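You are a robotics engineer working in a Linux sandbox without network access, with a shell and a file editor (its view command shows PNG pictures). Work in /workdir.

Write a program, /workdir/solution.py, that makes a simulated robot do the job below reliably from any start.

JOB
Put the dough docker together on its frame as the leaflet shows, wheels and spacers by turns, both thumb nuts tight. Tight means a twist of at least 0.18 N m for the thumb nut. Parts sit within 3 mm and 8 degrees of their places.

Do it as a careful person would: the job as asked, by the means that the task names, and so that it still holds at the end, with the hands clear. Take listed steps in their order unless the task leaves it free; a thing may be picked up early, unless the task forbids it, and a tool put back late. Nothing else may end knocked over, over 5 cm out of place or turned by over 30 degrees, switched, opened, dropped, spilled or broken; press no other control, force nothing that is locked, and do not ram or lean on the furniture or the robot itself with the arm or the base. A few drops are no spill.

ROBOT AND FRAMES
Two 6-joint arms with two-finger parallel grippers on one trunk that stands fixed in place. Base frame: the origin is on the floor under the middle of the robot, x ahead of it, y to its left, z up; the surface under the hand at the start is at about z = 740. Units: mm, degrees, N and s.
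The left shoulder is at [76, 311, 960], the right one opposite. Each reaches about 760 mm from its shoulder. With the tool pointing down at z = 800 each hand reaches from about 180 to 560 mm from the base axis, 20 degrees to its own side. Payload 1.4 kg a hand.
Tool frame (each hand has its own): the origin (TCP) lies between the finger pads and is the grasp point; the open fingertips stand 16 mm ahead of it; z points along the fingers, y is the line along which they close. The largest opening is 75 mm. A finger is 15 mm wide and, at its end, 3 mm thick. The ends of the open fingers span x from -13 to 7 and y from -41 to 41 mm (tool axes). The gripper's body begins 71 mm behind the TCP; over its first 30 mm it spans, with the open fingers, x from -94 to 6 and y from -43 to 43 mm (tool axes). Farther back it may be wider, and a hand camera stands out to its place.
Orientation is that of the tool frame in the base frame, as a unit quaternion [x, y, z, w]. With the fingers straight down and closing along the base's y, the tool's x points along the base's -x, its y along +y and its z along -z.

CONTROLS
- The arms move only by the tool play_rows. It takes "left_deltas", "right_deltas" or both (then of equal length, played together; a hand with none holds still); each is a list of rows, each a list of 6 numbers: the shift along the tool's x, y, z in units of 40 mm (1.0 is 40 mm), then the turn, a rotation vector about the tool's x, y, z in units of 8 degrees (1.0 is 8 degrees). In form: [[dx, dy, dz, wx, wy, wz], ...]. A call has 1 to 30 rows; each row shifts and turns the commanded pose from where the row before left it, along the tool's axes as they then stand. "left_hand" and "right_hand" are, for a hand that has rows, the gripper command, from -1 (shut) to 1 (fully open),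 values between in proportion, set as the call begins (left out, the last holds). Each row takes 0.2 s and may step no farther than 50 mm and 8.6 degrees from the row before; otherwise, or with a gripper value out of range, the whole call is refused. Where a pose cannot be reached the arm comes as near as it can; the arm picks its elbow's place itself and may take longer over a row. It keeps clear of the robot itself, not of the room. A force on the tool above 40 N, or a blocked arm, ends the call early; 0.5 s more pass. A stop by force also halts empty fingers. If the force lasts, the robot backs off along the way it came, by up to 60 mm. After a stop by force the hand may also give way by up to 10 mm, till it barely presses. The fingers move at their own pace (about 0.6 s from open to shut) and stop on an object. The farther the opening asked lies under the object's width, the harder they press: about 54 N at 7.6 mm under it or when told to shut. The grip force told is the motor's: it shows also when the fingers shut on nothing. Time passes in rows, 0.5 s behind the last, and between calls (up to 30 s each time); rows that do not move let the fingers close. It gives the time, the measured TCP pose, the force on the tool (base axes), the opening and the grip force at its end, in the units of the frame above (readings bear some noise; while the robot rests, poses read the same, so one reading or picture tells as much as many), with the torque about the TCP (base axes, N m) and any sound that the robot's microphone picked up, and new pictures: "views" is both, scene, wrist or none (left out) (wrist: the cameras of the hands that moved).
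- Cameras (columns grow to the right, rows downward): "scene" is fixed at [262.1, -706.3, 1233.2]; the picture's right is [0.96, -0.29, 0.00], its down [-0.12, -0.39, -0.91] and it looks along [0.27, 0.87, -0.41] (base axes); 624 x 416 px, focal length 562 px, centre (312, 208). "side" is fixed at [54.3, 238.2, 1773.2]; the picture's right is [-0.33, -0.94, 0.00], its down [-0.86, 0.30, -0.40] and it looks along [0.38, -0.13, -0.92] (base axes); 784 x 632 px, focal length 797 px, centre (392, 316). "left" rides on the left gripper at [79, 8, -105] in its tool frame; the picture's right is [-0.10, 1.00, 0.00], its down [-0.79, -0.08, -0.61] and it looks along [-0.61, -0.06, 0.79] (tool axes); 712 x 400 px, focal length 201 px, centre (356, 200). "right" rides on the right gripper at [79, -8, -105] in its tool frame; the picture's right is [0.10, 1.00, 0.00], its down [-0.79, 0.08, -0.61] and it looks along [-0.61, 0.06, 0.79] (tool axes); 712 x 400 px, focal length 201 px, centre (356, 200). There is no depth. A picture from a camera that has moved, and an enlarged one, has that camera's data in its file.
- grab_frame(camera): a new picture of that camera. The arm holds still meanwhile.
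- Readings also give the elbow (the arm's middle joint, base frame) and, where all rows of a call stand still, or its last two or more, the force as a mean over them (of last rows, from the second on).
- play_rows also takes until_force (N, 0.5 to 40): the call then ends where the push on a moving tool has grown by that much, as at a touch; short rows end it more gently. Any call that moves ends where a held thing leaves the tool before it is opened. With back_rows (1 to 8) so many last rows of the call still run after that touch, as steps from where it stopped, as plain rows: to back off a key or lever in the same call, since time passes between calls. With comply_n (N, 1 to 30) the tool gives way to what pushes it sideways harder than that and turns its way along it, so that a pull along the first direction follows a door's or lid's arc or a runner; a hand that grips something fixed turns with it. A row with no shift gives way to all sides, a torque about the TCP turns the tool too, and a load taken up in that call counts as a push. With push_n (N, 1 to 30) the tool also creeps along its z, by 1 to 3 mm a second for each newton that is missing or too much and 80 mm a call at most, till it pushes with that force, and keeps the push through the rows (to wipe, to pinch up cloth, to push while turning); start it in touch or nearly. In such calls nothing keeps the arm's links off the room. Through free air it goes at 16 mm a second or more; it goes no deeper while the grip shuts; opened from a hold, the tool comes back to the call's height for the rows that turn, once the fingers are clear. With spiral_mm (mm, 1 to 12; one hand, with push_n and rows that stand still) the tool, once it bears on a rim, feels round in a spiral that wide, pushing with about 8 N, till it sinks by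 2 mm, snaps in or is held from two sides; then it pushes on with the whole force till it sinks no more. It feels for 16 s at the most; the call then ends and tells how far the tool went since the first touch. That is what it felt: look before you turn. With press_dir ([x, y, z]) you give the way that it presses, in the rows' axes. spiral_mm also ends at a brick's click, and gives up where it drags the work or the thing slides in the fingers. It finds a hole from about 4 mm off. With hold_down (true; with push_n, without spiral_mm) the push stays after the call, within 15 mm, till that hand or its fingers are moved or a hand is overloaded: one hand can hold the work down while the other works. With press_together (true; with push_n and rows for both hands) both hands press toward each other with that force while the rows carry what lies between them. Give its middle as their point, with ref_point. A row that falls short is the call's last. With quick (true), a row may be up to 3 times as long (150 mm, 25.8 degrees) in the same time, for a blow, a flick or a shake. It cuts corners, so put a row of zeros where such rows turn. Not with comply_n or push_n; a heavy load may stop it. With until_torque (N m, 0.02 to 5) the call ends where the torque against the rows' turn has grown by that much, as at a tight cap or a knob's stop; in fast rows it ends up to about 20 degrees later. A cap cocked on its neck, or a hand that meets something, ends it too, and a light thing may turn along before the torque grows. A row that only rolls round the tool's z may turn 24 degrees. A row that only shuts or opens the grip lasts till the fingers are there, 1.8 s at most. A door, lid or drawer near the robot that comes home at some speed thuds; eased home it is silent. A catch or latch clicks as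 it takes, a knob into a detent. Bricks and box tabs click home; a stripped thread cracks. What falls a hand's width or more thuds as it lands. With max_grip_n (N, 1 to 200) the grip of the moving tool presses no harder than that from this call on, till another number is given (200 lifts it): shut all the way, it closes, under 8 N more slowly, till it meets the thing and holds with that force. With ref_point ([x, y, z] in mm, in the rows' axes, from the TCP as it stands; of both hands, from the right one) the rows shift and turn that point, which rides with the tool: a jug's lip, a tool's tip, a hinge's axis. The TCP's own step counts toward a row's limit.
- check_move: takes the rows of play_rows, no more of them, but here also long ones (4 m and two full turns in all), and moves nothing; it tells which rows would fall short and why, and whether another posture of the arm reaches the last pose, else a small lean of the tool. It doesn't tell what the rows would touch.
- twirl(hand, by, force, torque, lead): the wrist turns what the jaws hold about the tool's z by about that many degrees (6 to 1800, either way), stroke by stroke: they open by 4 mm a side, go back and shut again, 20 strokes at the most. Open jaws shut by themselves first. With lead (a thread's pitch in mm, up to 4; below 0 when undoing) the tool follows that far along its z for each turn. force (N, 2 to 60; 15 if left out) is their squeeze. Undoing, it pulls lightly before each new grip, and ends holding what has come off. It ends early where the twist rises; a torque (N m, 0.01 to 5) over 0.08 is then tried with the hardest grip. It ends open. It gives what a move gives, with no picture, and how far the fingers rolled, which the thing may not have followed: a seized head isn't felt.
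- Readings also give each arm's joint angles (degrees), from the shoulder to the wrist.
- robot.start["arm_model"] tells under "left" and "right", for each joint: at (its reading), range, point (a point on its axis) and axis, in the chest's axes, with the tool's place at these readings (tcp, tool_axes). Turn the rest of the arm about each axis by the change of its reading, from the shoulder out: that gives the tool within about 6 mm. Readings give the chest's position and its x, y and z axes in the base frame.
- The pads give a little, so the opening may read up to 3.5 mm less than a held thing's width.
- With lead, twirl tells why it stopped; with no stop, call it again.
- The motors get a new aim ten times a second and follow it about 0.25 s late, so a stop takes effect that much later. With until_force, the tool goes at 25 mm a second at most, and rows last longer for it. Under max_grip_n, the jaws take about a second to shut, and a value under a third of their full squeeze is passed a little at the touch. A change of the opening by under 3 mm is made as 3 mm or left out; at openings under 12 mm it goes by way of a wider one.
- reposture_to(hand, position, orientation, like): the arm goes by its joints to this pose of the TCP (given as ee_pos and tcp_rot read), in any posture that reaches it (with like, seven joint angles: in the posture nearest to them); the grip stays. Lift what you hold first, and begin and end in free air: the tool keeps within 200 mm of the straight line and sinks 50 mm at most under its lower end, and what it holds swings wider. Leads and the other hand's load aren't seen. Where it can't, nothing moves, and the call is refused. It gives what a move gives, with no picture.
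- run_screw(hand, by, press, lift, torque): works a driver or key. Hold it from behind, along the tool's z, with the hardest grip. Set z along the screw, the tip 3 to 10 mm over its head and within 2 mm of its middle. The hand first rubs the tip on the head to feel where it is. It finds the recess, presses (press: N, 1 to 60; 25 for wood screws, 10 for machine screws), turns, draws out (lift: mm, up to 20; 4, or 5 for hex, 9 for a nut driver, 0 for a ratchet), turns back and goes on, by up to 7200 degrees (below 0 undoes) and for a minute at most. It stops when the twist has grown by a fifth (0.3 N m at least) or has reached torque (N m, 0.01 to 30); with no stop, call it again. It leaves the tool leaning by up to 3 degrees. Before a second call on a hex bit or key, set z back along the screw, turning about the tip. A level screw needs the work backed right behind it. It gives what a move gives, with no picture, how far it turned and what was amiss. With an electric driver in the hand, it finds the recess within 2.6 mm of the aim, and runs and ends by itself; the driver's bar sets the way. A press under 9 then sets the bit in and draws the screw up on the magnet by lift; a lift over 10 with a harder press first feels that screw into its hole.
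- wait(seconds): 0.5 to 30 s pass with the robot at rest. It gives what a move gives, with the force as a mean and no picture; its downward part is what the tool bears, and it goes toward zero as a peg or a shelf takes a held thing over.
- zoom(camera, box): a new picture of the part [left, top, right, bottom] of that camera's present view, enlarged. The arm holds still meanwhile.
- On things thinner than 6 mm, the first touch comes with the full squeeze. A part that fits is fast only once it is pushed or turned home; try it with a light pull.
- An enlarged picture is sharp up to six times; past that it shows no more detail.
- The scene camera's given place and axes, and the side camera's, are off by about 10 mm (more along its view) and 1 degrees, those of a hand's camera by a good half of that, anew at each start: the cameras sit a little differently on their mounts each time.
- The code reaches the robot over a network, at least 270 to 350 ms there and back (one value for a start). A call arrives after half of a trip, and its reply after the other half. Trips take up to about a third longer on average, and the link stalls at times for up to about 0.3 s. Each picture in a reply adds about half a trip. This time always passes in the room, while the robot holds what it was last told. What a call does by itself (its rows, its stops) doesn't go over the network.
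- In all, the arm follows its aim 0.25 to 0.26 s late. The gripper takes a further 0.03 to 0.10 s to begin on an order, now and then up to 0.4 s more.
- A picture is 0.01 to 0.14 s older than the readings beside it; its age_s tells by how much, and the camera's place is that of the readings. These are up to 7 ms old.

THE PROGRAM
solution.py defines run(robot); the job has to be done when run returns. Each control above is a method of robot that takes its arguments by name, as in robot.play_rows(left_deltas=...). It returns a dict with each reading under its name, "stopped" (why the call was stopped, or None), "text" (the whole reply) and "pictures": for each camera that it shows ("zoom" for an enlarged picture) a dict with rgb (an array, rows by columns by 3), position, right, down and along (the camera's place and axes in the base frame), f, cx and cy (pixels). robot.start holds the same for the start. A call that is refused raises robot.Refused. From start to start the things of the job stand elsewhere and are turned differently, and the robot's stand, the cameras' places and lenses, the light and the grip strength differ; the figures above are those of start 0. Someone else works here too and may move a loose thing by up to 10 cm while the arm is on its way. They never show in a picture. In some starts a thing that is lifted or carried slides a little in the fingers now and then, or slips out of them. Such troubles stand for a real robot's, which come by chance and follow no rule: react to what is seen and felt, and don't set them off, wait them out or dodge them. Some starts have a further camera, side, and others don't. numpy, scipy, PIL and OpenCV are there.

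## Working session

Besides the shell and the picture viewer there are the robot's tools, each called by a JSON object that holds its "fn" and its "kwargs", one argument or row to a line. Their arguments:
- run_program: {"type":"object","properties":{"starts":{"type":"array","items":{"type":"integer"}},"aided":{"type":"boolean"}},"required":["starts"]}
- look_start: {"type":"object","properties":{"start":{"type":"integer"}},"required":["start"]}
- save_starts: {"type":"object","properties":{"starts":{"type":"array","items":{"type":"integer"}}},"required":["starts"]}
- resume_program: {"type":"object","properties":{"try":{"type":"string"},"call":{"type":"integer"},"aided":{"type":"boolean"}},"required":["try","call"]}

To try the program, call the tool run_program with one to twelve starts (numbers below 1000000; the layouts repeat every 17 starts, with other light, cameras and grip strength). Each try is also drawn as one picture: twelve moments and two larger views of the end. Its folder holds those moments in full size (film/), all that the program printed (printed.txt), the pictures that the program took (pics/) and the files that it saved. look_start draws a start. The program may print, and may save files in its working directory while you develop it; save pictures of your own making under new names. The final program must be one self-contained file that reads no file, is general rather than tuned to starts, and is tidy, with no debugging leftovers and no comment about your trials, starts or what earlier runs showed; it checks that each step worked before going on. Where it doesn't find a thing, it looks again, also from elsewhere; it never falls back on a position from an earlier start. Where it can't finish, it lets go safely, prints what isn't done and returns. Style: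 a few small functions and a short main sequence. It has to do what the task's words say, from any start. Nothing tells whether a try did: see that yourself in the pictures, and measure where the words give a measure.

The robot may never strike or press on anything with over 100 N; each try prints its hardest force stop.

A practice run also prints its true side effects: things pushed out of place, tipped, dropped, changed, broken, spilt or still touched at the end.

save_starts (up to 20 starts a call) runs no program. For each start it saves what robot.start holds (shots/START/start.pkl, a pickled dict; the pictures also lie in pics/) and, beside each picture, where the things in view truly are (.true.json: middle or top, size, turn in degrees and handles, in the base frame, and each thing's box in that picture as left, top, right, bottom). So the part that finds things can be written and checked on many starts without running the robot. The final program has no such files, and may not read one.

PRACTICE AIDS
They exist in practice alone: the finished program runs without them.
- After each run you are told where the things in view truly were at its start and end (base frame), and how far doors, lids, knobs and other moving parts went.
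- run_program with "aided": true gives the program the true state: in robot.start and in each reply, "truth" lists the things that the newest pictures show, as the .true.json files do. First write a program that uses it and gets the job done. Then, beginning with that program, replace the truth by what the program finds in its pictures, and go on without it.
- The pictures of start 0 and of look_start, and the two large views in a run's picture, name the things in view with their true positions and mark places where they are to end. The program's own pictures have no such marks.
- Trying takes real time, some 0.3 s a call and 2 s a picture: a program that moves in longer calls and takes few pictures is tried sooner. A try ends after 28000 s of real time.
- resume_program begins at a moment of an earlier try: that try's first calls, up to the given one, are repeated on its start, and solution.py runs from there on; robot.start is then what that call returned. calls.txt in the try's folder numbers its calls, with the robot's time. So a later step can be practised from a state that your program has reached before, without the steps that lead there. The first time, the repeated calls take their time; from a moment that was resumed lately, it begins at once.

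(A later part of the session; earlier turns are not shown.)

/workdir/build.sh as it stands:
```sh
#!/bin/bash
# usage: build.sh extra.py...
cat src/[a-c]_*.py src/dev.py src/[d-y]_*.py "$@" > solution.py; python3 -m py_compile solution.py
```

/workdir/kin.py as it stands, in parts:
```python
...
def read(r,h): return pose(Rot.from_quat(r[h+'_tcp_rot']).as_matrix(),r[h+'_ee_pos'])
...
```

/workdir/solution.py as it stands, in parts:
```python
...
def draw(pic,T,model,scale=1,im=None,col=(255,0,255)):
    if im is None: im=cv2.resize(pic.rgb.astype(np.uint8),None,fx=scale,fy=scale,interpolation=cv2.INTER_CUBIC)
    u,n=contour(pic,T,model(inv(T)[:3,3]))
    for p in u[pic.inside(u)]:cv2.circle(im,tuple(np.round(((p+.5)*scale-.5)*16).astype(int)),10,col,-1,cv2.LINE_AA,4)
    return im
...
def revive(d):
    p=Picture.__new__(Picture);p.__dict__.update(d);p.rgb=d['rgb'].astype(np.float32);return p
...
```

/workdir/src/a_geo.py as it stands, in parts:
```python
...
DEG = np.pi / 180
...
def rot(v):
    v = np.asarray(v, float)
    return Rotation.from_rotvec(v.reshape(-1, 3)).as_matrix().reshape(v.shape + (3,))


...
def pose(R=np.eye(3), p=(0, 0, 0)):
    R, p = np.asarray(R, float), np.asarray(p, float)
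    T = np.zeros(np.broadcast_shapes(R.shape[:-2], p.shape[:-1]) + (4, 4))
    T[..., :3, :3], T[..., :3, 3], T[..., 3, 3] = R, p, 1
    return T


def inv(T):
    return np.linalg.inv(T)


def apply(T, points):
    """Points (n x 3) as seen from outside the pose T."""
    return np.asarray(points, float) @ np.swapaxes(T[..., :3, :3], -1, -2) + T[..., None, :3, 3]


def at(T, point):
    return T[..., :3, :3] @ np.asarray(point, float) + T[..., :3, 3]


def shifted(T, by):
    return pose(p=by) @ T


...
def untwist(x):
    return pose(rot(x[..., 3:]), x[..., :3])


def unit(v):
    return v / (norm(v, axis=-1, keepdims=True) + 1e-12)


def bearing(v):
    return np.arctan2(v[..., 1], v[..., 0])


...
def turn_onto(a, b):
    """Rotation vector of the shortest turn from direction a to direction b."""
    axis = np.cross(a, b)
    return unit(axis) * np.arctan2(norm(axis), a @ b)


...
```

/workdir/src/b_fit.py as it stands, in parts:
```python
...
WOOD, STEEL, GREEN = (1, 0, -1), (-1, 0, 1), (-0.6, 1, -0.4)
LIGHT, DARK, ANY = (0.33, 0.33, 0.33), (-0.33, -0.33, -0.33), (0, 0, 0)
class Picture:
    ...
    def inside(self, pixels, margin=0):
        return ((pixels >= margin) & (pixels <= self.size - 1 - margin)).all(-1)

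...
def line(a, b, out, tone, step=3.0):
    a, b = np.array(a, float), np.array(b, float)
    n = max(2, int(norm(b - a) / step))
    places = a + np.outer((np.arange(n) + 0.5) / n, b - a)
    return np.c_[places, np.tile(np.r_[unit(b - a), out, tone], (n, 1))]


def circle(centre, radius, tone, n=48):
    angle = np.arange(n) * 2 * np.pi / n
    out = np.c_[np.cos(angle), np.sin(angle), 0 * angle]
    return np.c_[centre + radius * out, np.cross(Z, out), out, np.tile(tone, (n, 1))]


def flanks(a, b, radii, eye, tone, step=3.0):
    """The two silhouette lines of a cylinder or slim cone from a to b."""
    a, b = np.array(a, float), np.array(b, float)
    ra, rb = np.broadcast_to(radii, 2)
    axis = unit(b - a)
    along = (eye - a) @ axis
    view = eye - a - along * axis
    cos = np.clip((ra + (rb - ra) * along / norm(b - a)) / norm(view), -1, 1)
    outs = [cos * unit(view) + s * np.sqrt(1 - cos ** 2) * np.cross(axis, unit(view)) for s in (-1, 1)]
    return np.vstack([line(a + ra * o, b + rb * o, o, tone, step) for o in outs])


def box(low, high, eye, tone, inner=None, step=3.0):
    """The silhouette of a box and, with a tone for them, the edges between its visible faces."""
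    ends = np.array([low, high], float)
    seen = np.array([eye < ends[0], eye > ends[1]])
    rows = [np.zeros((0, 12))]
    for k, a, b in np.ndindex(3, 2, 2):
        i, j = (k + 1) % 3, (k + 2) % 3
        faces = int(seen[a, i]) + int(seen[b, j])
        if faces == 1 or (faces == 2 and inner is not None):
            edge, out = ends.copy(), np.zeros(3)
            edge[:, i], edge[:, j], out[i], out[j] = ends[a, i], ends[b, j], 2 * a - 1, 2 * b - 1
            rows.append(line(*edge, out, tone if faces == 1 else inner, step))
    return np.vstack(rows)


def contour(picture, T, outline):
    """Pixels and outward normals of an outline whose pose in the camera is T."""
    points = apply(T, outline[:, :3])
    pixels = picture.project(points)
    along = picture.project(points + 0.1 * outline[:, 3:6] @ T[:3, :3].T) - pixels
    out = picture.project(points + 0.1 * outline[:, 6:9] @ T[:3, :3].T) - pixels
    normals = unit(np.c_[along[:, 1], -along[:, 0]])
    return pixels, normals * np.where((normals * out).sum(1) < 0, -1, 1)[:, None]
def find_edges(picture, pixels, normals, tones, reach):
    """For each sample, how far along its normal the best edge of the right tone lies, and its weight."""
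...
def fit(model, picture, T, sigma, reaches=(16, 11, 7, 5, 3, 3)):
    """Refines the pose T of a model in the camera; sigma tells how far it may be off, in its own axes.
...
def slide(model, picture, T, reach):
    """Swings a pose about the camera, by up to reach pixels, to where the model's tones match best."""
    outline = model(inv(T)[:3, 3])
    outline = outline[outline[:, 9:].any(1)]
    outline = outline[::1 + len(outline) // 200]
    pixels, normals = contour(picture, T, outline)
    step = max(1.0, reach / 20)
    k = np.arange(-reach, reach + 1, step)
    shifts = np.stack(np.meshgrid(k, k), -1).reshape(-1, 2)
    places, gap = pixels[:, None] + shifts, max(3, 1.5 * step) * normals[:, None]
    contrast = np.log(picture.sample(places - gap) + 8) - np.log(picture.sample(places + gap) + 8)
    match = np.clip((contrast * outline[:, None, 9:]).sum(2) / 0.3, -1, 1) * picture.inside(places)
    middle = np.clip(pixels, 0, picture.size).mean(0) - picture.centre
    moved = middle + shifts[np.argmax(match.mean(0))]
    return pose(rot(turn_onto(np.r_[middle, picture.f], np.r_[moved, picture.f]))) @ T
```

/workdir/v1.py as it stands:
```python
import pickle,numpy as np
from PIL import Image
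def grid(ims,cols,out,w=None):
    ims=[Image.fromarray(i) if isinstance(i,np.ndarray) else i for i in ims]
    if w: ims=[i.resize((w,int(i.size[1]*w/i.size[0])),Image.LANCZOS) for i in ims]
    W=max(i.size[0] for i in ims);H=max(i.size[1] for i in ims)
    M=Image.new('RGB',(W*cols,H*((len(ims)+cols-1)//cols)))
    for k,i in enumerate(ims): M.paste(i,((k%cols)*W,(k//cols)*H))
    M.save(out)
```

View /workdir/a.png

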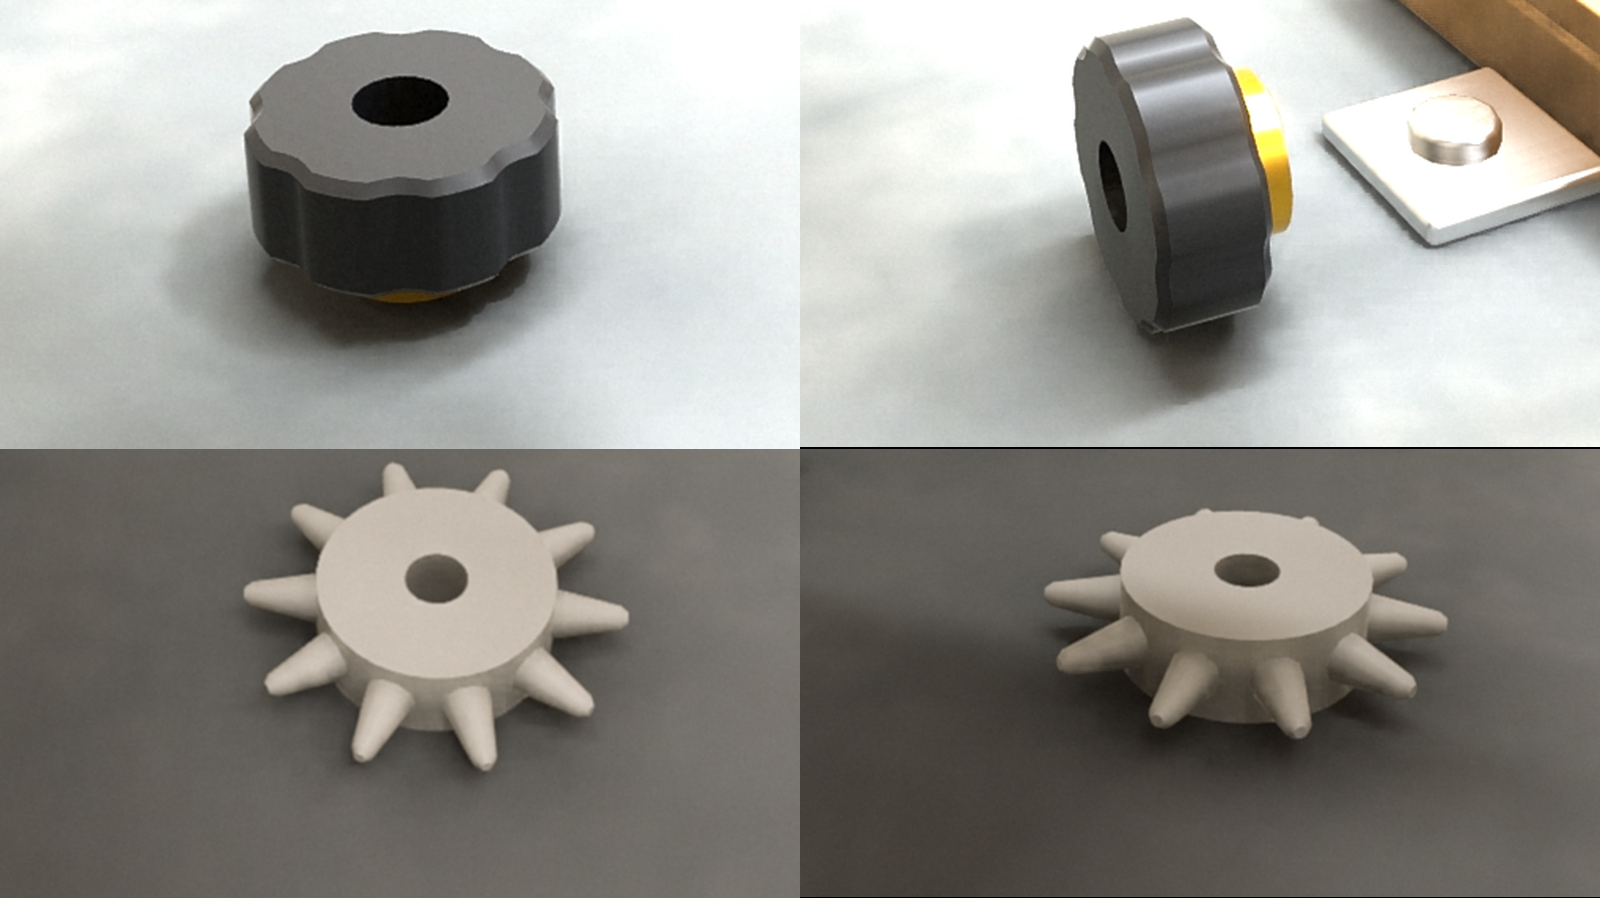

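```bash
cd /workdir && python3 - <<'E'
s=open('src/b_fit.py').read()
a=s.index("def circle(");b=s.index("def flanks(")
s=s[:a]+'''def circle(centre, radius, tone, n=48):
    """A level circle, or with a radius for each of the n samples any closed curve round the centre."""
    angle = np.arange(n) * 2 * np.pi / n
    out = np.c_[np.cos(angle), np.sin(angle), 0 * angle]
    places = centre + np.reshape(radius, (-1, 1)) * out
    along = unit(np.roll(places, -1, 0) - np.roll(places, 1, 0))
    return np.c_[places, along, np.cross(along, Z), np.tile(tone, (n, 1))]


def drum(radius, half, eye, tone, inner=None, n=48):
    """The rims of an upright cylinder: its silhouette and, with a tone for it, the near edge of a face."""
    rows = []
    for s in (-1, 1):
        rim = circle(s * half * Z, radius, tone, n)
        near, face = ((eye - rim[:, :3]) * rim[:, 6:9]).sum(1) > 0, s * eye[2] > half
        rim[:, 8] = s
        rows.append(rim[near != face])
        if face and inner is not None:
            rows.append(np.c_[rim[near, :9], np.tile(inner, (near.sum(), 1))])
    return np.vstack(rows)


def rounded(outline, radius, eye):
    """The silhouette of a body that lies this much outside the one outlined, with round edges."""
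    normal = unit(np.cross(outline[:, 3:6], outline[:, :3] - eye))
    normal *= np.sign((normal * outline[:, 6:9]).sum(1, keepdims=True))
    return np.c_[outline[:, :3] + radius * normal, outline[:, 3:6], normal, outline[:, 9:]]


def moved(outline, T):
    return np.c_[apply(T, outline[:, :3]), outline[:, 3:6] @ T[:3, :3].T, outline[:, 6:9] @ T[:3, :3].T, outline[:, 9:]]


def clear_of(solid, outline, eye):
    """The samples that have the solid neither in front of them nor behind them."""
    rays = outline[:, None, :3] + unit(outline[:, None, :3] - eye) * np.arange(-70, 70, 3.0)[:, None]
    return outline[solid.distance(rays).min(1) > 0]


'''+s[b:]
s=s.replace("    moved = middle + shifts[np.argmax(match.mean(0))]\n    return pose(rot(turn_onto(np.r_[middle, picture.f], np.r_[moved, picture.f]))) @ T","    best = middle + shifts[np.argmax(match.mean(0))]\n    return pose(rot(turn_onto(np.r_[middle, picture.f], np.r_[best, picture.f]))) @ T")
open('src/b_fit.py','w').write(s)
g=open('src/a_geo.py').read()
g+='''class Solid:
    """A box, or an upright cylinder if only its radius and half height are given."""

    def __init__(self, half, T=np.eye(4)):
        self.half, self.pose = np.array(half, float), T

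    def placed(self, T):
        return Solid(self.half, T @ self.pose)

    def distance(self, points):
        local = abs((points - self.pose[:3, 3]) @ self.pose[:3, :3])
        if len(self.half) == 2:
            local = np.stack([np.hypot(local[..., 0], local[..., 1]), local[..., 2]], -1)
        beyond = local - self.half
        return norm(np.maximum(beyond, 0), axis=-1) + np.minimum(beyond.max(-1), 0)


'''
open('src/a_geo.py','w').write(g)
E
cat > src/c_parts.py <<'E'
D=dict(wheel=dict(hub=17.5,half=6,hole=4.5,r0=3.6,r1=1.6,tip=26.0),
 spacer=dict(r=9.3,half=6,hole=4.5),
 nut=dict(r=14,half=5.5,rho=1.3,d=1.0,c=0.0,hole=4.3,boss=8.5,low=9.5),
 plate=dict(a=39,b=13,half=2.5,hole=4.6,y=26),
 handle=dict(w=8,half=44.5,rho=2.5,r=11.5,neck=7,x0=18,x1=36,end=120,er=5,z=0,hole=4.5))


def bore(centre, radius, half, eye, tone):
    """The mouth of a hole on the face that is turned to the eye, if there is one."""
    return circle(centre + np.sign(eye[2]) * half * Z, radius, tone, 32)[:32 * (abs(eye[2]) > half + 8)]


def wheel_outline(eye):
    d=D['wheel']
    spikes = []
    for angle in np.arange(10) * 36 * DEG:
        out = rot(angle * Z) @ X
        spikes.append(flanks(18.5 * out, d['tip'] * out, (d['r0'], d['r1']), eye, LIGHT, 1.4))
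        view = unit(d['tip'] * out - eye)
        side = unit(np.cross(view, out))
        end = np.cross(side, view)
        spikes.append(line(d['tip'] * out + d['r1'] * end - 0.3 * side, d['tip'] * out + d['r1'] * end + 0.3 * side, end, LIGHT))
    hub = drum(d['hub'], d['half'], eye, LIGHT, ANY, 90)
    hub = hub[hub[:, 2] * eye[2] > 0]
    return np.vstack([clear_of(Solid((d['hub'], d['half'])), np.vstack(spikes), eye), hub, bore(0, d['hole'], d['half'], eye, DARK)])


def spacer_outline(eye):
    d=D['spacer']
    return np.vstack([drum(d['r'], d['half'], eye, GREEN, ANY, 64), flanks(-5.5 * Z, 5.5 * Z, d['r'], eye, GREEN, 0.9),
                      bore(0, d['hole'], d['half'], eye, DARK)])


def nut_outline(eye):
    d=D['nut']
    radius = d['r'] - d['rho'] - d['d'] * np.maximum(0, np.cos(np.arange(100) * 36 * DEG) + d['c']) / (1 + d['c'])
    knob = rounded(drum(radius, d['half'] - d['rho'], eye, DARK, n=100), d['rho'], eye)
    sides = flanks(-4.5 * Z, 4.5 * Z, d['r'] - 0.2, eye, DARK, 1.2)
    boss = drum(d['boss'], d['low'], eye, WOOD)
    boss = boss[boss[:, 2] < 0]
    if eye[2] > -d['half']:
        boss = clear_of(Solid((d['r'], d['half'])), boss, eye)
    return np.vstack([knob, sides, boss, bore(0, d['hole'], d['half'] if eye[2] > 0 else d['low'], eye, ANY)])


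def plate_outline(eye):
    d=D['plate']
    half = np.array([d['b'], d['a'], d['half']])
    return np.vstack([box(-half, half, eye, ANY, ANY, 1.7)] + [bore(y * Y, d['hole'], d['half'], eye, ANY) for y in (-d['y'], d['y'])])


def handle_outline(eye):
    d=D['handle']
    half = np.array([d['w'], d['w'], d['half']]) - d['rho']
    tube = rounded(box(-half, half, eye, GREEN, step=2.3), d['rho'], eye)
    along = pose(rot(90 * DEG * Y), [0, 0, d['z']])
    own = at(inv(along), eye)
    end = drum(d['r'] - d['er'], d['end'] - d['er'], own, GREEN, n=32)
    grip = np.vstack([flanks(d['x1'] * Z, (d['end'] - d['er']) * Z, d['r'], own, GREEN, 2.3),
                      flanks(d['x0'] * Z, d['x1'] * Z, (d['neck'], d['r']), own, GREEN, 2.3),
                      rounded(end[end[:, 2] > 0], d['er'], own)])
    solid = Solid((d['r'], 48), along @ pose(p=60 * Z))
    return np.vstack([clear_of(solid, tube, eye), clear_of(Solid(half + 2), moved(grip, along), eye)])


E
cat > dimfit2.py <<'E'
from solution import *
import solution as S,sys
from v1 import grid
NAMES={'wheel':'spiked wheel','spacer':'spacer ring','nut':'thumb nut','plate':'side plate','handle':'docker handle'}
def starts(kind,t):
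    yaw=t['yaw']*DEG
    if kind=='wheel':return [pose(rot((yaw+k*18*DEG)*Z)) for k in (0,1)]
    if kind=='spacer':return [np.eye(4)]
    if kind=='plate':return [pose(rot((yaw+90*DEG)*Z))]
    if kind=='nut':return [pose(rot((yaw+k*18*DEG)*Z),2*Z) for k in (0,1)] if t['tilt']==0 else []
    if kind=='handle':return [pose(rot((yaw+k*np.pi)*Z)@rot(e*DEG*Y)@rot(90*DEG*X))@pose(p=[-56,0,0]) for k in(0,1) for e in(-10,0,10)]
def load(kind,runs):
    out=[];model=getattr(S,kind+'_outline')
    for r in runs:
        for e in pickle.load(open(r+'/log.pkl','rb')):
            if e['kind']=='near' and e['thing']['name']==NAMES[kind]:
                p=revive(e['pic']);best=(0,None)
                for T in starts(kind,e['thing']):
                    T=slide(model,p,inv(p.pose)@shifted(T,e['guess']),0.12*p.f)
                    for rs in((24,16,11),(11,7,5,3,3)):T,sh,_=fit(model,p,T,[10,10,10,.1,.1,.3],rs)
                    if sh>best[0]:best=(sh,T)
                if best[0]>0.2:out.append([p,best[1],e,best[0]])
    return out
def refine(kind,items,free,n=6):
    model=getattr(S,kind+'_outline');d=D[kind]
    for it in range(n):
        H=np.eye(len(free))*0.5;g=np.zeros(len(free));reach=max(3,8-2*it)
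        for item in items:
            p,T=item[:2];T,sh,_=fit(model,p,T,[10,10,10,.1,.1,.3],(reach,3));item[1]=T;item[3]=sh
            eye=inv(T)[:3,3];o=model(eye);u,nn=contour(p,T,o);off,w=find_edges(p,u,nn,o[:,9:],reach);w=w*p.inside(u,4)/(1+(off/(reach/3))**2)**2
            J=[]
            for k in free:
                d[k]+=1e-4;o2=model(eye);d[k]-=1e-4
                J.append(((contour(p,T,o2)[0]-u)*nn).sum(1)/1e-4 if len(o2)==len(o) else 0*off)
            for k in range(6):
                x=np.zeros(6);x[k]=1e-4;J.append(((contour(p,T@untwist(x),o)[0]-u)*nn).sum(1)/1e-4)
            J=np.array(J).T;A=J.T@(J*w[:,None])+np.diag(np.r_[np.zeros(len(free)),np.ones(6)*1e-2]);b=J.T@(w*off);m=len(free)
            K=A[:m,m:]@inv(A[m:,m:]);H+=A[:m,:m]-K@A[m:,:m];g+=b[:m]-K@b[m:]
        for k,v in zip(free,np.linalg.solve(H,g)):d[k]+=v
    print(kind,{k:round(float(v),2) for k,v in d.items()},'share',np.round([i[3] for i in items],2))
    W=[i[0].pose@i[1] for i in items]
    print('z',np.array([w[2,3] for w in W]));print('tilt',np.array([np.degrees(np.arccos(w[2,2])) for w in W]).round(1))
    sc=[]
    for a,b in zip(items,items[1:]):
        if a[2]['thing']==b[2]['thing']:
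            va,vb=(i[0].pose[:3,:3]@i[1][:3,3] for i in(a,b));base=b[0].pose[:3,3]-a[0].pose[:3,3]
            if norm(base)>50:sc.append(base@(va-vb)/((va-vb)@(va-vb)))
    print('scale',np.round(sc,3),np.median(sc))
    return [draw(i[0],i[1],model)[::-1,::-1].copy() for i in items]
if __name__=='__main__':
    runs=[f'runs/007_start{s}' for s in(0,1,9,13)];ims=[]
    for kind,free in dict(wheel='half hole r0 r1 tip',spacer='half hole',nut='half rho d c hole boss low',plate='b half hole a',handle='w rho r neck x0 x1 end er z').items():
        if kind in sys.argv[1:]:ims+=refine(kind,load(kind,runs),free.split())[1:5:3]
    grid(ims,2,'a.png',712)
E
./build.sh exp5.py; time python3 dimfit2.py wheel spacer nut plate handle
```

```text
wheel {'hub': 17.5, 'half': 6.15, 'hole': 4.54, 'r0': 3.35, 'r1': 1.73, 'tip': 26.62} share [0.92 0.86 0.92 0.81 0.92 0.84 0.92 0.84 0.93 0.81 0.91 0.84 0.92 0.83 0.93 0.95 0.9  0.81 0.89 0.79 0.92 0.83 0.9  0.8  0.9  0.82 0.91 0.83 0.89 0.81 0.9 ]
z [738.37 741.93 739.18 742.88 738.82 742.59 741.47 744.57 740.06 743.42 740.45 743.6  739.83 743.45 744.43 732.61 738.36 742.02 738.46 742.92 738.7  742.44 739.38 743.42 739.63 742.59 739.95 743.53
 738.82 742.71 739.66]
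tilt [0.3 0.3 0.4 0.3 0.1 0.1 0.2 0.3 0.2 0.4 0.3 0.4 0.2 0.2 0.1 1.2 0.3 0.4 0.7 0.5 0.2 0.3 0.2 0.1 0.4 0.5 0.3 0.3 0.1 0.1 0.4]
scale [0.97 0.97 0.97 0.97 0.97 0.97 0.97 0.81 0.97 0.96 0.97 0.97 0.97 0.97 0.97] 0.9704132860052149
spacer {'r': 9.3, 'half': 5.92, 'hole': 4.37} share [0.99 1.   0.97 0.97 0.99 0.99 0.97 0.99 0.95 0.95 0.99 1.   0.99 0.99 1.   0.99 0.95 0.94 0.28 0.43 0.95 0.95 0.99 0.97]
z [749.53 747.47 749.91 748.2  751.76 749.11 748.58 746.49 750.25 748.76 750.35 750.23 736.71 745.89 748.31 746.06 745.87 744.4  759.06 745.31 746.45 744.19 749.85 748.26]
tilt [0.2 0.3 1.  0.6 1.1 0.7 0.6 0.2 0.5 0.5 0.5 0.5 1.2 0.2 0.6 0.4 0.6 0.5 5.2 0.4 0.7 0.6 0.5 0.5]
scale [1.02 1.01 1.02 1.02 1.01 0.94 1.01 1.01 1.   1.02 1.01] 1.0136316413593365
nut {'r': 14.0, 'half': 5.43, 'rho': 1.6, 'd': 0.26, 'c': -0.07, 'hole': 4.22, 'boss': 8.6, 'low': 9.1} share [0.73 0.72 0.7  0.78 0.72 0.72 0.72 0.67 0.64]
z [749.99 749.91 760.66 759.14 757.48 757.64 749.03 749.17 758.  ]
tilt [0.2 0.2 1.  0.1 1.2 0.7 0.6 0.6 1.1]
scale [1.   1.01 1.   1.  ] 0.9993833660049423Traceback (most recent call last):
  File "/workdir/dimfit2.py", line 53, in <module>
    if kind in sys.argv[1:]:ims+=refine(kind,load(kind,runs),free.split())[1:5:3]
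                                             ~~~~^^^^^^^^^^^
  File "/workdir/dimfit2.py", line 19, in load
    T=slide(model,p,inv(p.pose)@shifted(T,e['guess']),0.12*p.f)
  File "/workdir/solution.py", line 297, in slide
    contrast = np.log(picture.sample(places - gap) + 8) - np.log(picture.sample(places + gap) + 8)
                      ~~~~~~~~~~~~~~^^^^^^^^^^^^^^
  File "/workdir/solution.py", line 149, in sample
    grid = pixels.reshape(len(pixels), -1, 2).astype(np.float32)
           ~~~~~~~~~~~~~~^^^^^^^^^^^^^^^^^^^^
ValueError: cannot reshape array of size 0 into shape (0,newaxis,2)

real	0m16.924s
user	0m16.614s
sys	0m0.646s
```

```bash
cd /workdir && python3 - <<'E'
s=open('src/c_parts.py').read()
s=s.replace("hub=17.5,half=6,hole=4.5,r0=3.6,r1=1.6,tip=26.0","hub=17.0,half=6,hole=4.4,r0=3.2,r1=1.68,tip=25.85").replace("r=9.3,half=6,hole=4.5","r=9.42,half=6,hole=4.42")
open('src/c_parts.py','w').write(s)
s=open('src/b_fit.py').read()
s=s.replace("    outline = outline[outline[:, 9:].any(1)]\n","")
s=s.replace("    match = np.clip((contrast * outline[:, None, 9:]).sum(2) / 0.3, -1, 1) * picture.inside(places)\n","    tones = outline[:, None, 9:]\n    match = np.where(tones.any(2), (contrast * tones).sum(2), abs(contrast).mean(2))\n    match = np.clip(match / 0.3, -1, 1) * picture.inside(places)\n")
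open('src/b_fit.py','w').write(s)
E
./build.sh exp5.py; time python3 dimfit2.py nut plate handle
```

```text
nut {'r': 14.0, 'half': 5.43, 'rho': 1.61, 'd': 0.25, 'c': -0.07, 'hole': 4.22, 'boss': 8.59, 'low': 9.1} share [0.73 0.72 0.7  0.78 0.72 0.71 0.71 0.67 0.65]
z [750.   749.91 760.65 759.14 757.52 757.67 748.98 749.18 758.02]
tilt [0.2 0.2 1.  0.1 1.2 0.7 0.5 0.6 1.1]
scale [1.   1.01 1.   1.  ] 0.9991358624322684
plate {'a': 38.76, 'b': 13.08, 'half': 2.29, 'hole': 4.85, 'y': 26.0} share [1.   1.   1.   1.   0.98 0.98 0.98 0.99]
z [761.4  761.76 760.45 761.2  758.32 758.33 758.72 759.03]
tilt [2.1 0.7 2.7 1.3 2.3 0.8 2.5 1. ]
scale [1.   0.99 1.   1.  ] 0.9968323588112757
handle {'w': 8.75, 'half': 44.5, 'rho': 1.03, 'r': 11.4, 'neck': 7.68, 'x0': 17.84, 'x1': 34.7, 'end': 119.81, 'er': 5.32, 'z': 0.15, 'hole': 4.5} share [0.83 0.76 0.97 0.87 0.88 0.84 0.81 0.77]
z [755.93 760.46 746.6  747.89 749.65 750.09 755.34 753.67]
tilt [86.8 87.3 89.8 89.5 86.6 86.  96.4 81.3]
scale [0.96 0.99 1.09 1.02] 1.0029060511034023
real	0m9.909s
user	0m9.766s
sys	0m0.463s
```

View /workdir/a.png

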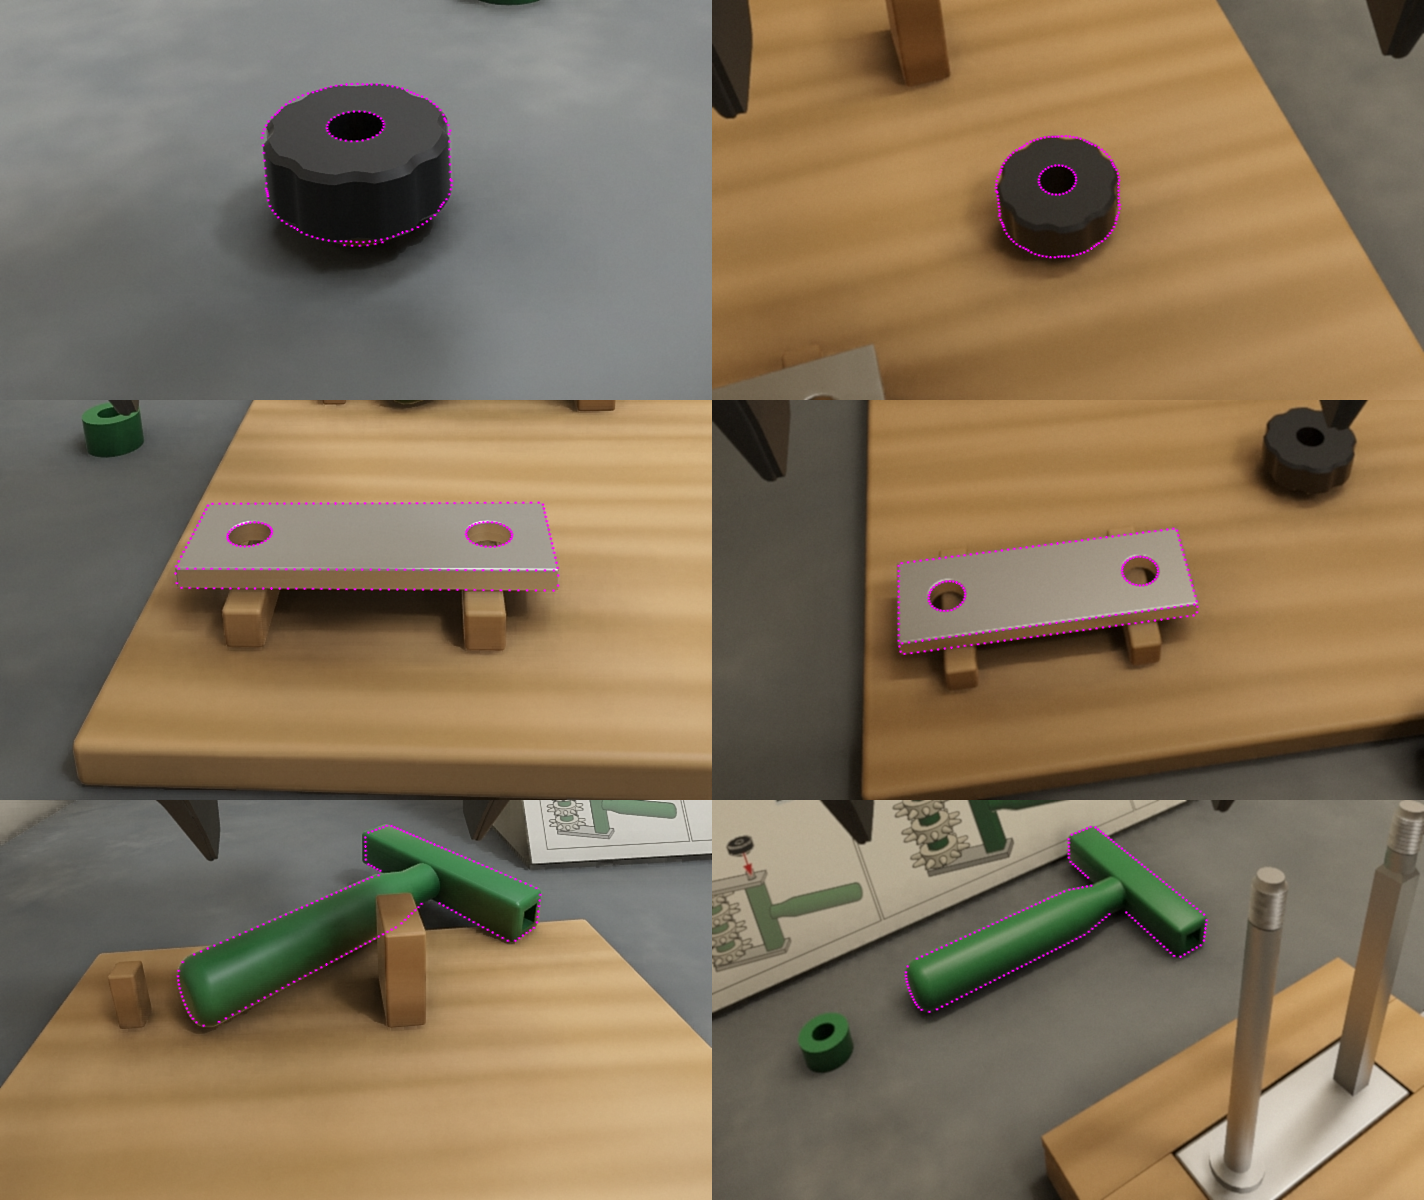

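```bash
cd /workdir && cat > t2.py <<'E'
from dimfit2 import *
from plot import *
runs=[f'runs/007_start{s}' for s in(0,1,9,13)]
e=[e for e in pickle.load(open(runs[2]+'/log.pkl','rb')) if e['kind']=='near' and 'nut' in e['thing']['name']][1]
im=e['pic']['rgb'].astype(float).sum(2);m=ndimage.binary_fill_holes(im<130)
items=load('handle',runs)
D['handle'].update(w=9,rho=2.5,neck=7.5)
ims=refine('handle',items,'w rho r neck x0 x1 end er half'.split()[:-1],12)
a=np.clip(e['pic']['rgb'][::-1,::-1][60:320,200:500]*2.5,0,255).astype(np.uint8)
big=lambda i:draw(items[i][0],items[i][1],handle_outline,2)[::-1,::-1]
grid([cv2.resize(a,None,fx=2.3,fy=2.3),big(2)[50:650,100:1100].copy(),big(5)[50:650,250:1250].copy(),big(7)[50:650,100:1100].copy()],2,'a.png')
E
python3 t2.py
```

```text
handle {'w': 8.84, 'half': 44.5, 'rho': 1.6, 'r': 11.31, 'neck': 7.48, 'x0': 18.0, 'x1': 34.35, 'end': 118.63, 'er': 5.36, 'z': 0.0, 'hole': 4.5} share [0.88 0.82 0.95 0.94 0.89 0.84 0.78 0.81]
z [758.14 761.56 748.98 748.86 751.46 751.54 756.07 755.76]
tilt [86.4 86.8 89.8 89.8 87.  86.3 96.6 85.9]
scale [0.97 1.   1.11 1.  ] 0.9996948226005092
```

View /workdir/a.png

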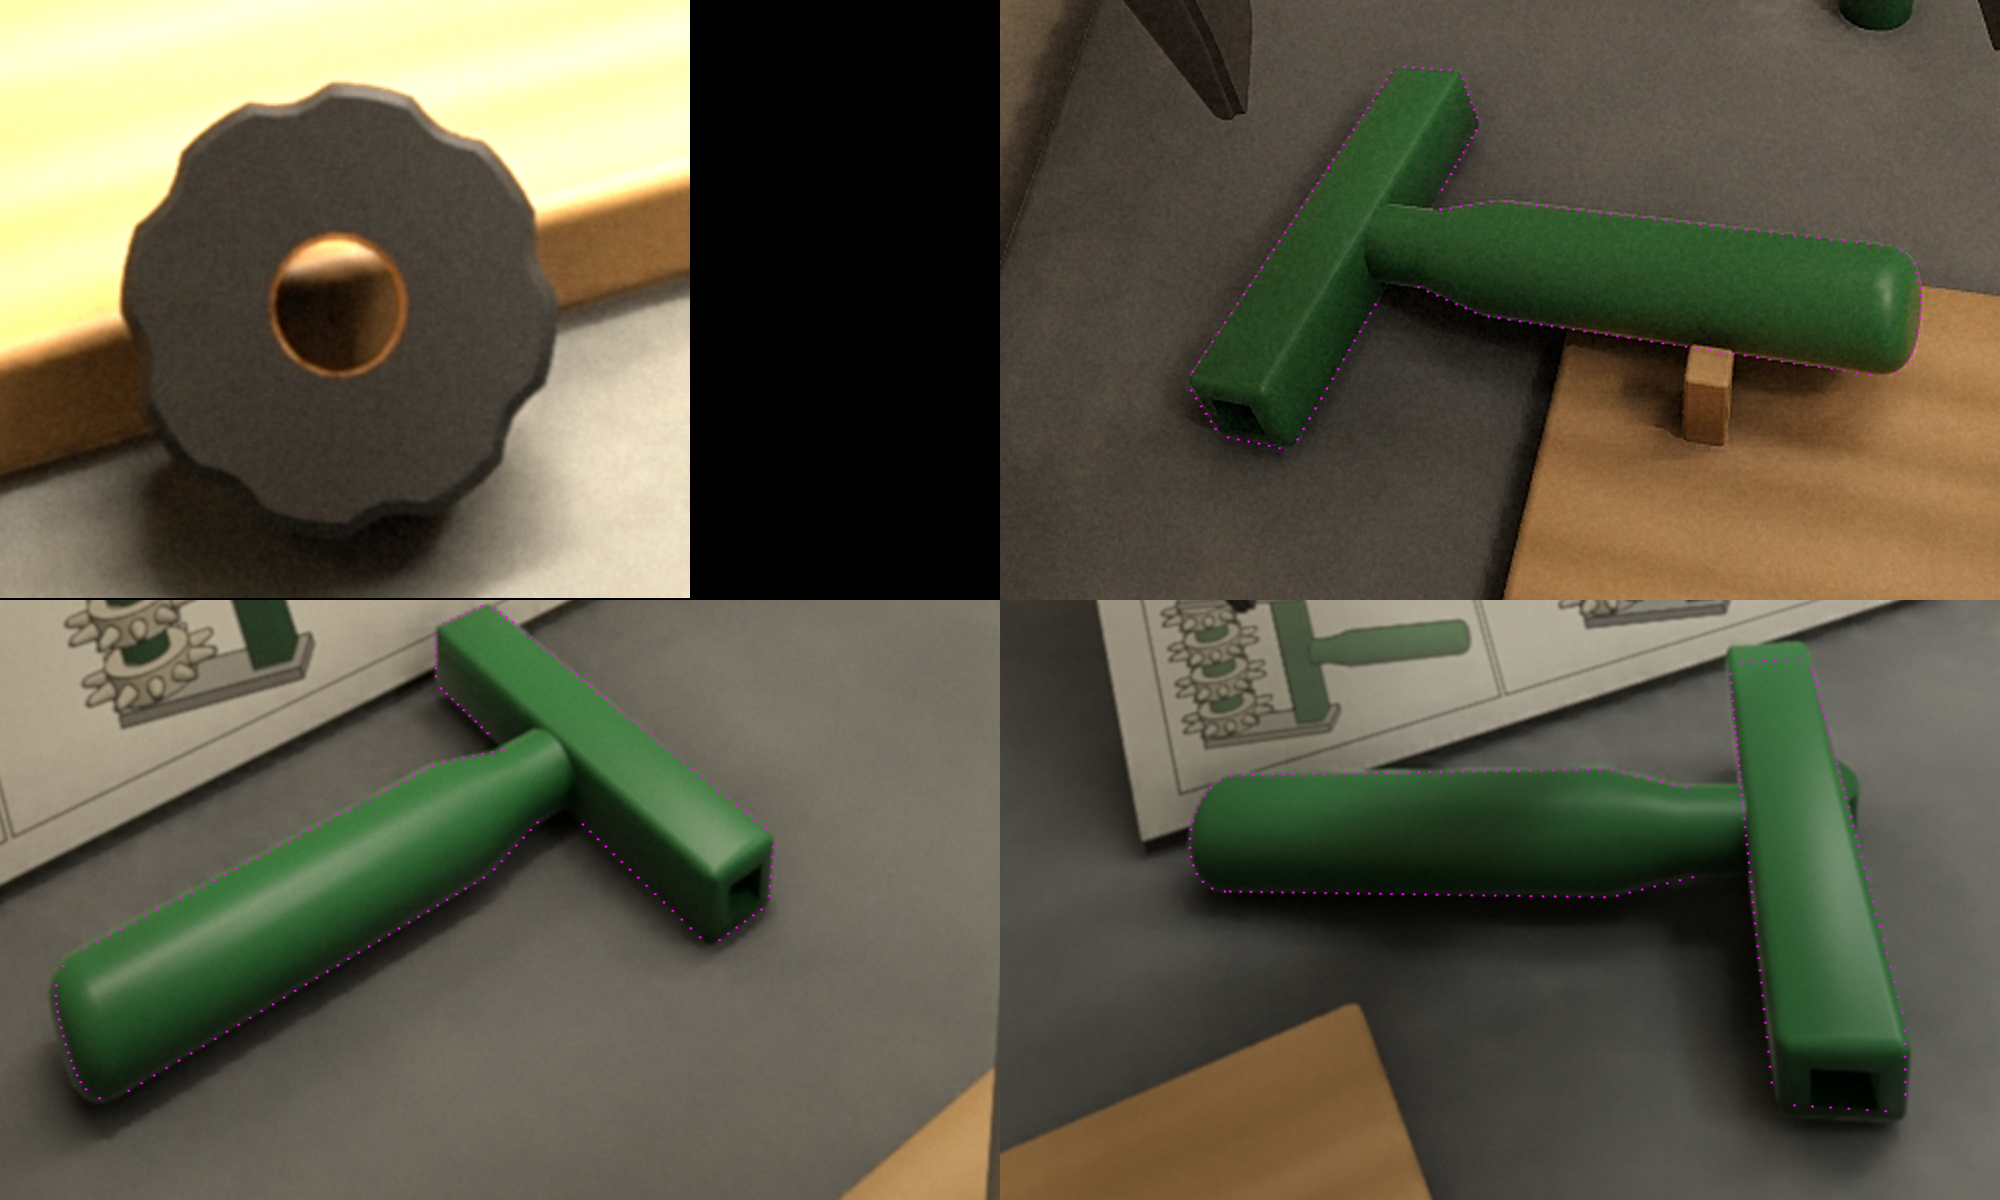

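```bash
cd /workdir && python3 - <<'E'
s=open('src/c_parts.py').read()
s=s.replace("np.cos(np.arange(100) * 36 * DEG)","np.cos(np.arange(96) * 30 * DEG)").replace("DARK, n=100)","DARK, n=96)")
s=s.replace("rho=1.3,d=1.0,c=0.0,hole=4.3,boss=8.5,low=9.5","rho=1.3,d=0.8,c=0.01,hole=4.22,boss=8.6,low=9.3")
s=s.replace("w=8,half=44.5,rho=2.5,r=11.5,neck=7,x0=18,x1=36,end=120,er=5,z=0,hole=4.5","w=9,half=44.5,rho=2,r=11.4,neck=7.5,x0=18,x1=34.4,end=119,er=5.3,z=0,hole=4.6")
s=s.replace("    return np.vstack([clear_of(solid, tube, eye), clear_of(Solid(half + 2), moved(grip, along), eye)])",
"""    mouth = [line(R @ [d['hole'], -4, 0], R @ [d['hole'], 4, 0], R @ X, DARK, 1.6) for R in rot(np.outer(range(4), 90 * DEG * Z))]
    mouth = moved(np.vstack(mouth), pose(p=np.sign(eye[2]) * d['half'] * Z))[:20 * (abs(eye[2]) > 70)]
    return np.vstack([clear_of(solid, tube, eye), clear_of(Solid(half + 1), moved(grip, along), eye), mouth])""")
s=s.replace("plate=dict(a=39,b=13,half=2.5,hole=4.6,y=26)","plate=dict(a=39,b=13,half=2.5,hole=4.7,y=26,rho=0.4,top=2.5)")
s=s.replace("""    half = np.array([d['b'], d['a'], d['half']])
    return np.vstack([box(-half, half, eye, ANY, ANY, 1.7)] + [bore(y * Y, d['hole'], d['half'], eye, ANY) for y in (-d['y'], d['y'])])""",
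"""    half = np.array([d['b'], d['a'], d['half']]) - d['rho']
    edges = box(-half, half, eye, STEEL, ANY, 1.7)
    inner = ~edges[:, 9:].any(1)
    edges[inner, :3] += d['rho'] * unit(edges[inner, 6:9])
    edges[~inner] = rounded(edges[~inner], d['rho'], eye)
    edges[:, 9:] = ANY
    return np.vstack([edges] + [bore(y * Y, d['hole'], d['top'], eye, ANY) for y in (-d['y'], d['y'])])""")
open('src/c_parts.py','w').write(s)
s=open('dimfit2.py').read()
s=s.replace("[pose(rot((yaw+k*18*DEG)*Z),2*Z) for k in (0,1)]","[pose(rot((yaw+k*15*DEG)*Z),2*Z) for k in (0,1,2)]")
s=s.replace("@rot(90*DEG*X))@pose(p=[-56,0,0]) for k in(0,1) for e in(-10,0,10)]","@rot(r*DEG*X))@pose(p=[-56,0,0]) for k in(0,1) for e in(-8,0,8) for r in(82,90,98)]")
s=s.replace("plate='b half hole a',handle='w rho r neck x0 x1 end er z'","plate='b half hole a rho top',handle='w rho r neck x0 x1 end er hole'").replace("free.split())[1:5:3]","free.split(),10)[1:5:3]").replace("reach=max(3,8-2*it)","reach=max(3,7-it)")
open('dimfit2.py','w').write(s)
E
./build.sh exp5.py; time python3 dimfit2.py nut plate handle
```

```text
nut {'r': 14.0, 'half': 5.4, 'rho': 1.57, 'd': 0.91, 'c': 0.28, 'hole': 4.22, 'boss': 8.64, 'low': 9.1} share [0.79 0.84 0.83 0.93 0.84 0.89 0.8  0.8  0.79]
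z [750.9  749.88 760.41 759.04 757.9  757.45 750.22 749.33 758.08]
tilt [1.  0.2 1.2 0.3 1.5 0.5 1.3 0.4 1.6]
scale [1.01 1.01 1.   1.01] 1.008107711655413
plate {'a': 38.73, 'b': 13.02, 'half': 2.23, 'hole': 4.85, 'y': 26.0, 'rho': -0.19, 'top': 2.29} share [1.   1.   1.   1.   0.98 0.99 0.97 0.98]
z [761.43 761.75 760.53 761.25 758.34 758.33 758.74 759.02]
tilt [2.1 0.7 2.7 1.2 2.3 0.8 2.4 1. ]
scale [1.   0.99 1.   1.  ] 0.9971445564199146
handle {'w': 9.0, 'half': 44.5, 'rho': 2.51, 'r': 11.14, 'neck': 7.65, 'x0': 17.97, 'x1': 33.52, 'end': 117.01, 'er': 4.98, 'z': 0.0, 'hole': 4.43} share [0.9  0.82 0.98 0.94 0.84 0.84 0.85 0.77]
z [762.67 761.6  751.37 750.29 753.91 753.74 758.07 755.63]
tilt [86.7 86.5 88.8 89.5 87.3 86.8 80.2 80.3]
scale [1.01 1.01 1.12 1.02] 1.0160570475457855
real	0m17.654s
user	0m17.333s
sys	0m0.609s
```

```bash
cd /workdir && python3 - <<'E'
s=open('dimfit2.py').read()
s=s.replace("p,T=item[:2];T,sh,_=fit(model,p,T,[10,10,10,.1,.1,.3],(reach,3))","""p,T=item[:2];flat=kind!='handle';ts=.004 if flat else .1
            if flat:W=p.pose@T;T=inv(p.pose)@pose(rot(bearing(W[:3,0])*Z),W[:3,3])
            T,sh,_=fit(model,p,T,[10,10,10,ts,ts,.3],(reach+2,reach,3))""")
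s=s.replace("np.ones(6)*1e-2]","np.array([.01,.01,.01,1/ts**2,1/ts**2,.01])]")
s=s.replace("neck x0 x1 end er hole'","neck x0 x1 half er hole'")
open('dimfit2.py','w').write(s)
s=open('src/c_parts.py').read()
s=s.replace("r=14,half=5.5,rho=1.3,d=0.8,c=0.01,hole=4.22,boss=8.6,low=9.3","r=14.08,half=5.45,rho=1.57,d=0.9,c=0.28,hole=4.25,boss=8.7,low=9.2")
open('src/c_parts.py','w').write(s)
E
./build.sh exp5.py; time python3 dimfit2.py nut plate handle wheel spacer | cut -c1-250
```

```text
wheel {'hub': 17.0, 'half': 5.98, 'hole': 4.41, 'r0': 3.15, 'r1': 1.68, 'tip': 25.86} share [0.94 0.83 0.92 0.81 0.91 0.84 0.91 0.84 0.91 0.81 0.91 0.83 0.91 0.82 0.94 0.95 0.9  0.82 0.9  0.78 0.91 0.83 0.89 0.81 0.91 0.81 0.9  0.82 0.91 0.81 0.9 ]
z [744.62 744.71 745.35 745.58 745.16 745.41 747.77 747.73 746.44 746.41 746.94 746.58 746.18 746.45 751.08 737.94 744.86 745.   744.47 746.11 745.29 745.42 745.97 746.4  746.21 745.68 746.57 746.6
 745.29 745.75 747.47]
tilt [0.1 0.2 0.1 0.1 0.  0.1 0.1 0.1 0.1 0.2 0.1 0.2 0.  0.1 0.1 0.3 0.1 0.2 0.2 0.2 0.  0.1 0.1 0.1 0.1 0.3 0.1 0.2 0.  0.1 0.1]
scale [1.   1.   1.   1.   1.   1.   1.   0.84 1.   0.98 1.   1.   1.   1.   0.99] 0.9983563920431957
spacer {'r': 9.42, 'half': 5.99, 'hole': 4.43} share [1.   1.   0.97 0.99 0.99 0.96 0.97 0.98 0.96 0.95 1.   0.99 0.99 0.98 1.   0.99 0.96 0.94 0.19 0.43 0.97 0.97 0.99 0.97]
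z [746.8  746.24 747.   747.13 748.94 748.02 745.76 745.23 747.42 747.5  747.51 747.71 738.3  744.38 746.14 744.78 742.93 743.13 759.7  744.01 743.54 743.11 747.07 747.04]
tilt [0.  0.1 0.1 0.1 0.1 0.1 0.1 0.1 0.1 0.1 0.1 0.1 0.1 0.1 0.1 0.1 0.1 0.1 0.  0.1 0.1 0.1 0.1 0.1]
scale [1.   1.   1.01 1.   1.   0.98 1.   1.   1.03 1.   1.  ] 1.00245630512389
nut {'r': 14.08, 'half': 5.46, 'rho': 1.81, 'd': 0.89, 'c': 0.29, 'hole': 4.22, 'boss': 8.76, 'low': 9.04} share [0.8  0.83 0.83 0.93 0.84 0.86 0.81 0.79 0.79]
z [749.99 749.63 759.3  758.78 756.68 756.97 749.16 748.94 756.9 ]
tilt [0.  0.1 0.1 0.  0.  0.  0.  0.  0. ]
scale [1. 1. 1. 1.] 1.0024229161523872
plate {'a': 38.76, 'b': 12.67, 'half': 2.28, 'hole': 4.8, 'y': 26.0, 'rho': -0.22, 'top': 2.37} share [1.   1.   1.   1.   0.97 1.   0.98 1.  ]
z [761.59 761.72 760.44 761.12 758.13 758.39 758.48 758.98]
tilt [0.1 0.1 0.2 0.2 0.1 0.1 0.1 0. ]
scale [1.   0.99 1.   1.  ] 0.9963015934342165
handle {'w': 9.15, 'half': 45.29, 'rho': 2.6, 'r': 11.33, 'neck': 7.76, 'x0': 17.94, 'x1': 34.2, 'end': 119.0, 'er': 5.24, 'z': 0.0, 'hole': 4.5} share [0.91 0.88 0.98 0.94 0.84 0.85 0.86 0.78]
z [759.05 761.24 747.44 748.42 750.56 750.9  754.36 753.92]
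tilt [86.8 86.6 88.8 89.5 87.3 86.9 80.2 80.4]
scale [0.98 0.99 1.1  1.  ] 0.9963625281537689
real	0m42.030s
user	0m41.614s
sys	0m0.770s
```

```bash
cd /workdir && cat > t2.py <<'E'
from dimfit2 import *
items=load('wheel',['runs/007_start1','runs/007_start9'])
ims=[]
for p,T,e,sh in items:
    W=p.pose@T
    print(e['thing']['centre'],W[:3,3]-e['guess'],round(sh,2),'tool',e['tool'][:3,3],np.degrees(p.joints))
    if abs(W[2,3]-746)>4:ims.append(draw(p,T,wheel_outline)[::-1,::-1].copy())
grid(ims,2,'a.png',600)
E
python3 t2.py
```

```text
[477.0, -257.0, 746.0] [-1.86 -2.02  0.48] 0.91 tool [ 400.42 -267.79  882.28] [  5.14  17.02 106.07  42.76  88.61   2.25]
[477.0, -257.0, 746.0] [-2.35 -1.74  0.5 ] 0.81 tool [ 435.48 -264.24  807.34] [  5.15  17.93 131.27  -5.98  88.58   2.39]
[563.0, -255.0, 746.0] [-0.78 -2.32  0.89] 0.91 tool [ 487.66 -265.4   883.97] [ 4.39 35.64 78.16 52.13 88.71  2.38]
[563.0, -255.0, 746.0] [-1.29 -2.45  0.58] 0.83 tool [ 524.53 -262.9   804.08] [  4.31  33.31 107.69   1.97  88.62   2.22]
[381.0, -155.0, 746.0] [-0.55 -1.09  0.24] 0.91 tool [ 310.27 -188.4   882.9 ] [ 23.81   2.94 122.71  40.22  88.64   2.11]
[381.0, -155.0, 746.0] [-1.31 -1.4   0.54] 0.82 tool [ 344.56 -172.81  807.28] [ 23.91   6.05 147.2  -10.36  88.78   2.26]
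[629.0, -4.0, 746.0] [6.52 1.41 4.87] 0.93 tool [539.15 -52.2  900.19] [27.07 66.12 19.86 73.01 88.55  2.39]
[629.0, -4.0, 746.0] [-4.86 -3.16 -7.17] 0.94 tool [595.9  -21.87 911.06] [27.21 61.24 31.7  49.53 88.69  2.27]
[551.0, -236.0, 746.0] [ 0.71 -1.42 -1.01] 0.9 tool [ 476.72 -243.33  882.89] [ 7.55 33.37 81.77 50.89 89.9   3.2 ]
[551.0, -236.0, 746.0] [-0.37 -2.56 -0.87] 0.81 tool [ 508.84 -238.99  805.6 ] [  7.47  30.73 111.29   1.37  89.74   3.32]
[340.0, -190.0, 746.0] [-1.88 -2.84 -0.87] 0.89 tool [ 265.1  -215.97  881.72] [ 22.28  -8.55 133.78  41.14  90.24   3.36]
[340.0, -190.0, 746.0] [-1.65 -3.73  0.41] 0.78 tool [ 298.47 -203.42  815.08] [ 21.82  -6.98 156.    -3.59  89.91   3.34]
[536.0, -155.0, 746.0] [ 0.28 -1.39 -0.67] 0.91 tool [ 461.56 -175.48  884.81] [17.04 33.53 81.07 51.72 89.91  3.13]
[536.0, -155.0, 746.0] [-1.02 -1.51 -0.47] 0.82 tool [ 495.03 -164.7   805.37] [ 17.14  31.13 110.77   1.3   90.03   3.11]
[414.0, -96.0, 746.0] [-0.5  -0.79  0.  ] 0.89 tool [ 346.48 -130.    885.34] [ 30.47  14.53 108.4   42.88  89.84   3.04]
[414.0, -96.0, 746.0] [-0.75 -2.6   0.46] 0.81 tool [ 375.23 -112.69  804.41] [ 30.71  16.36 134.47  -7.66  90.39   3.39]
```

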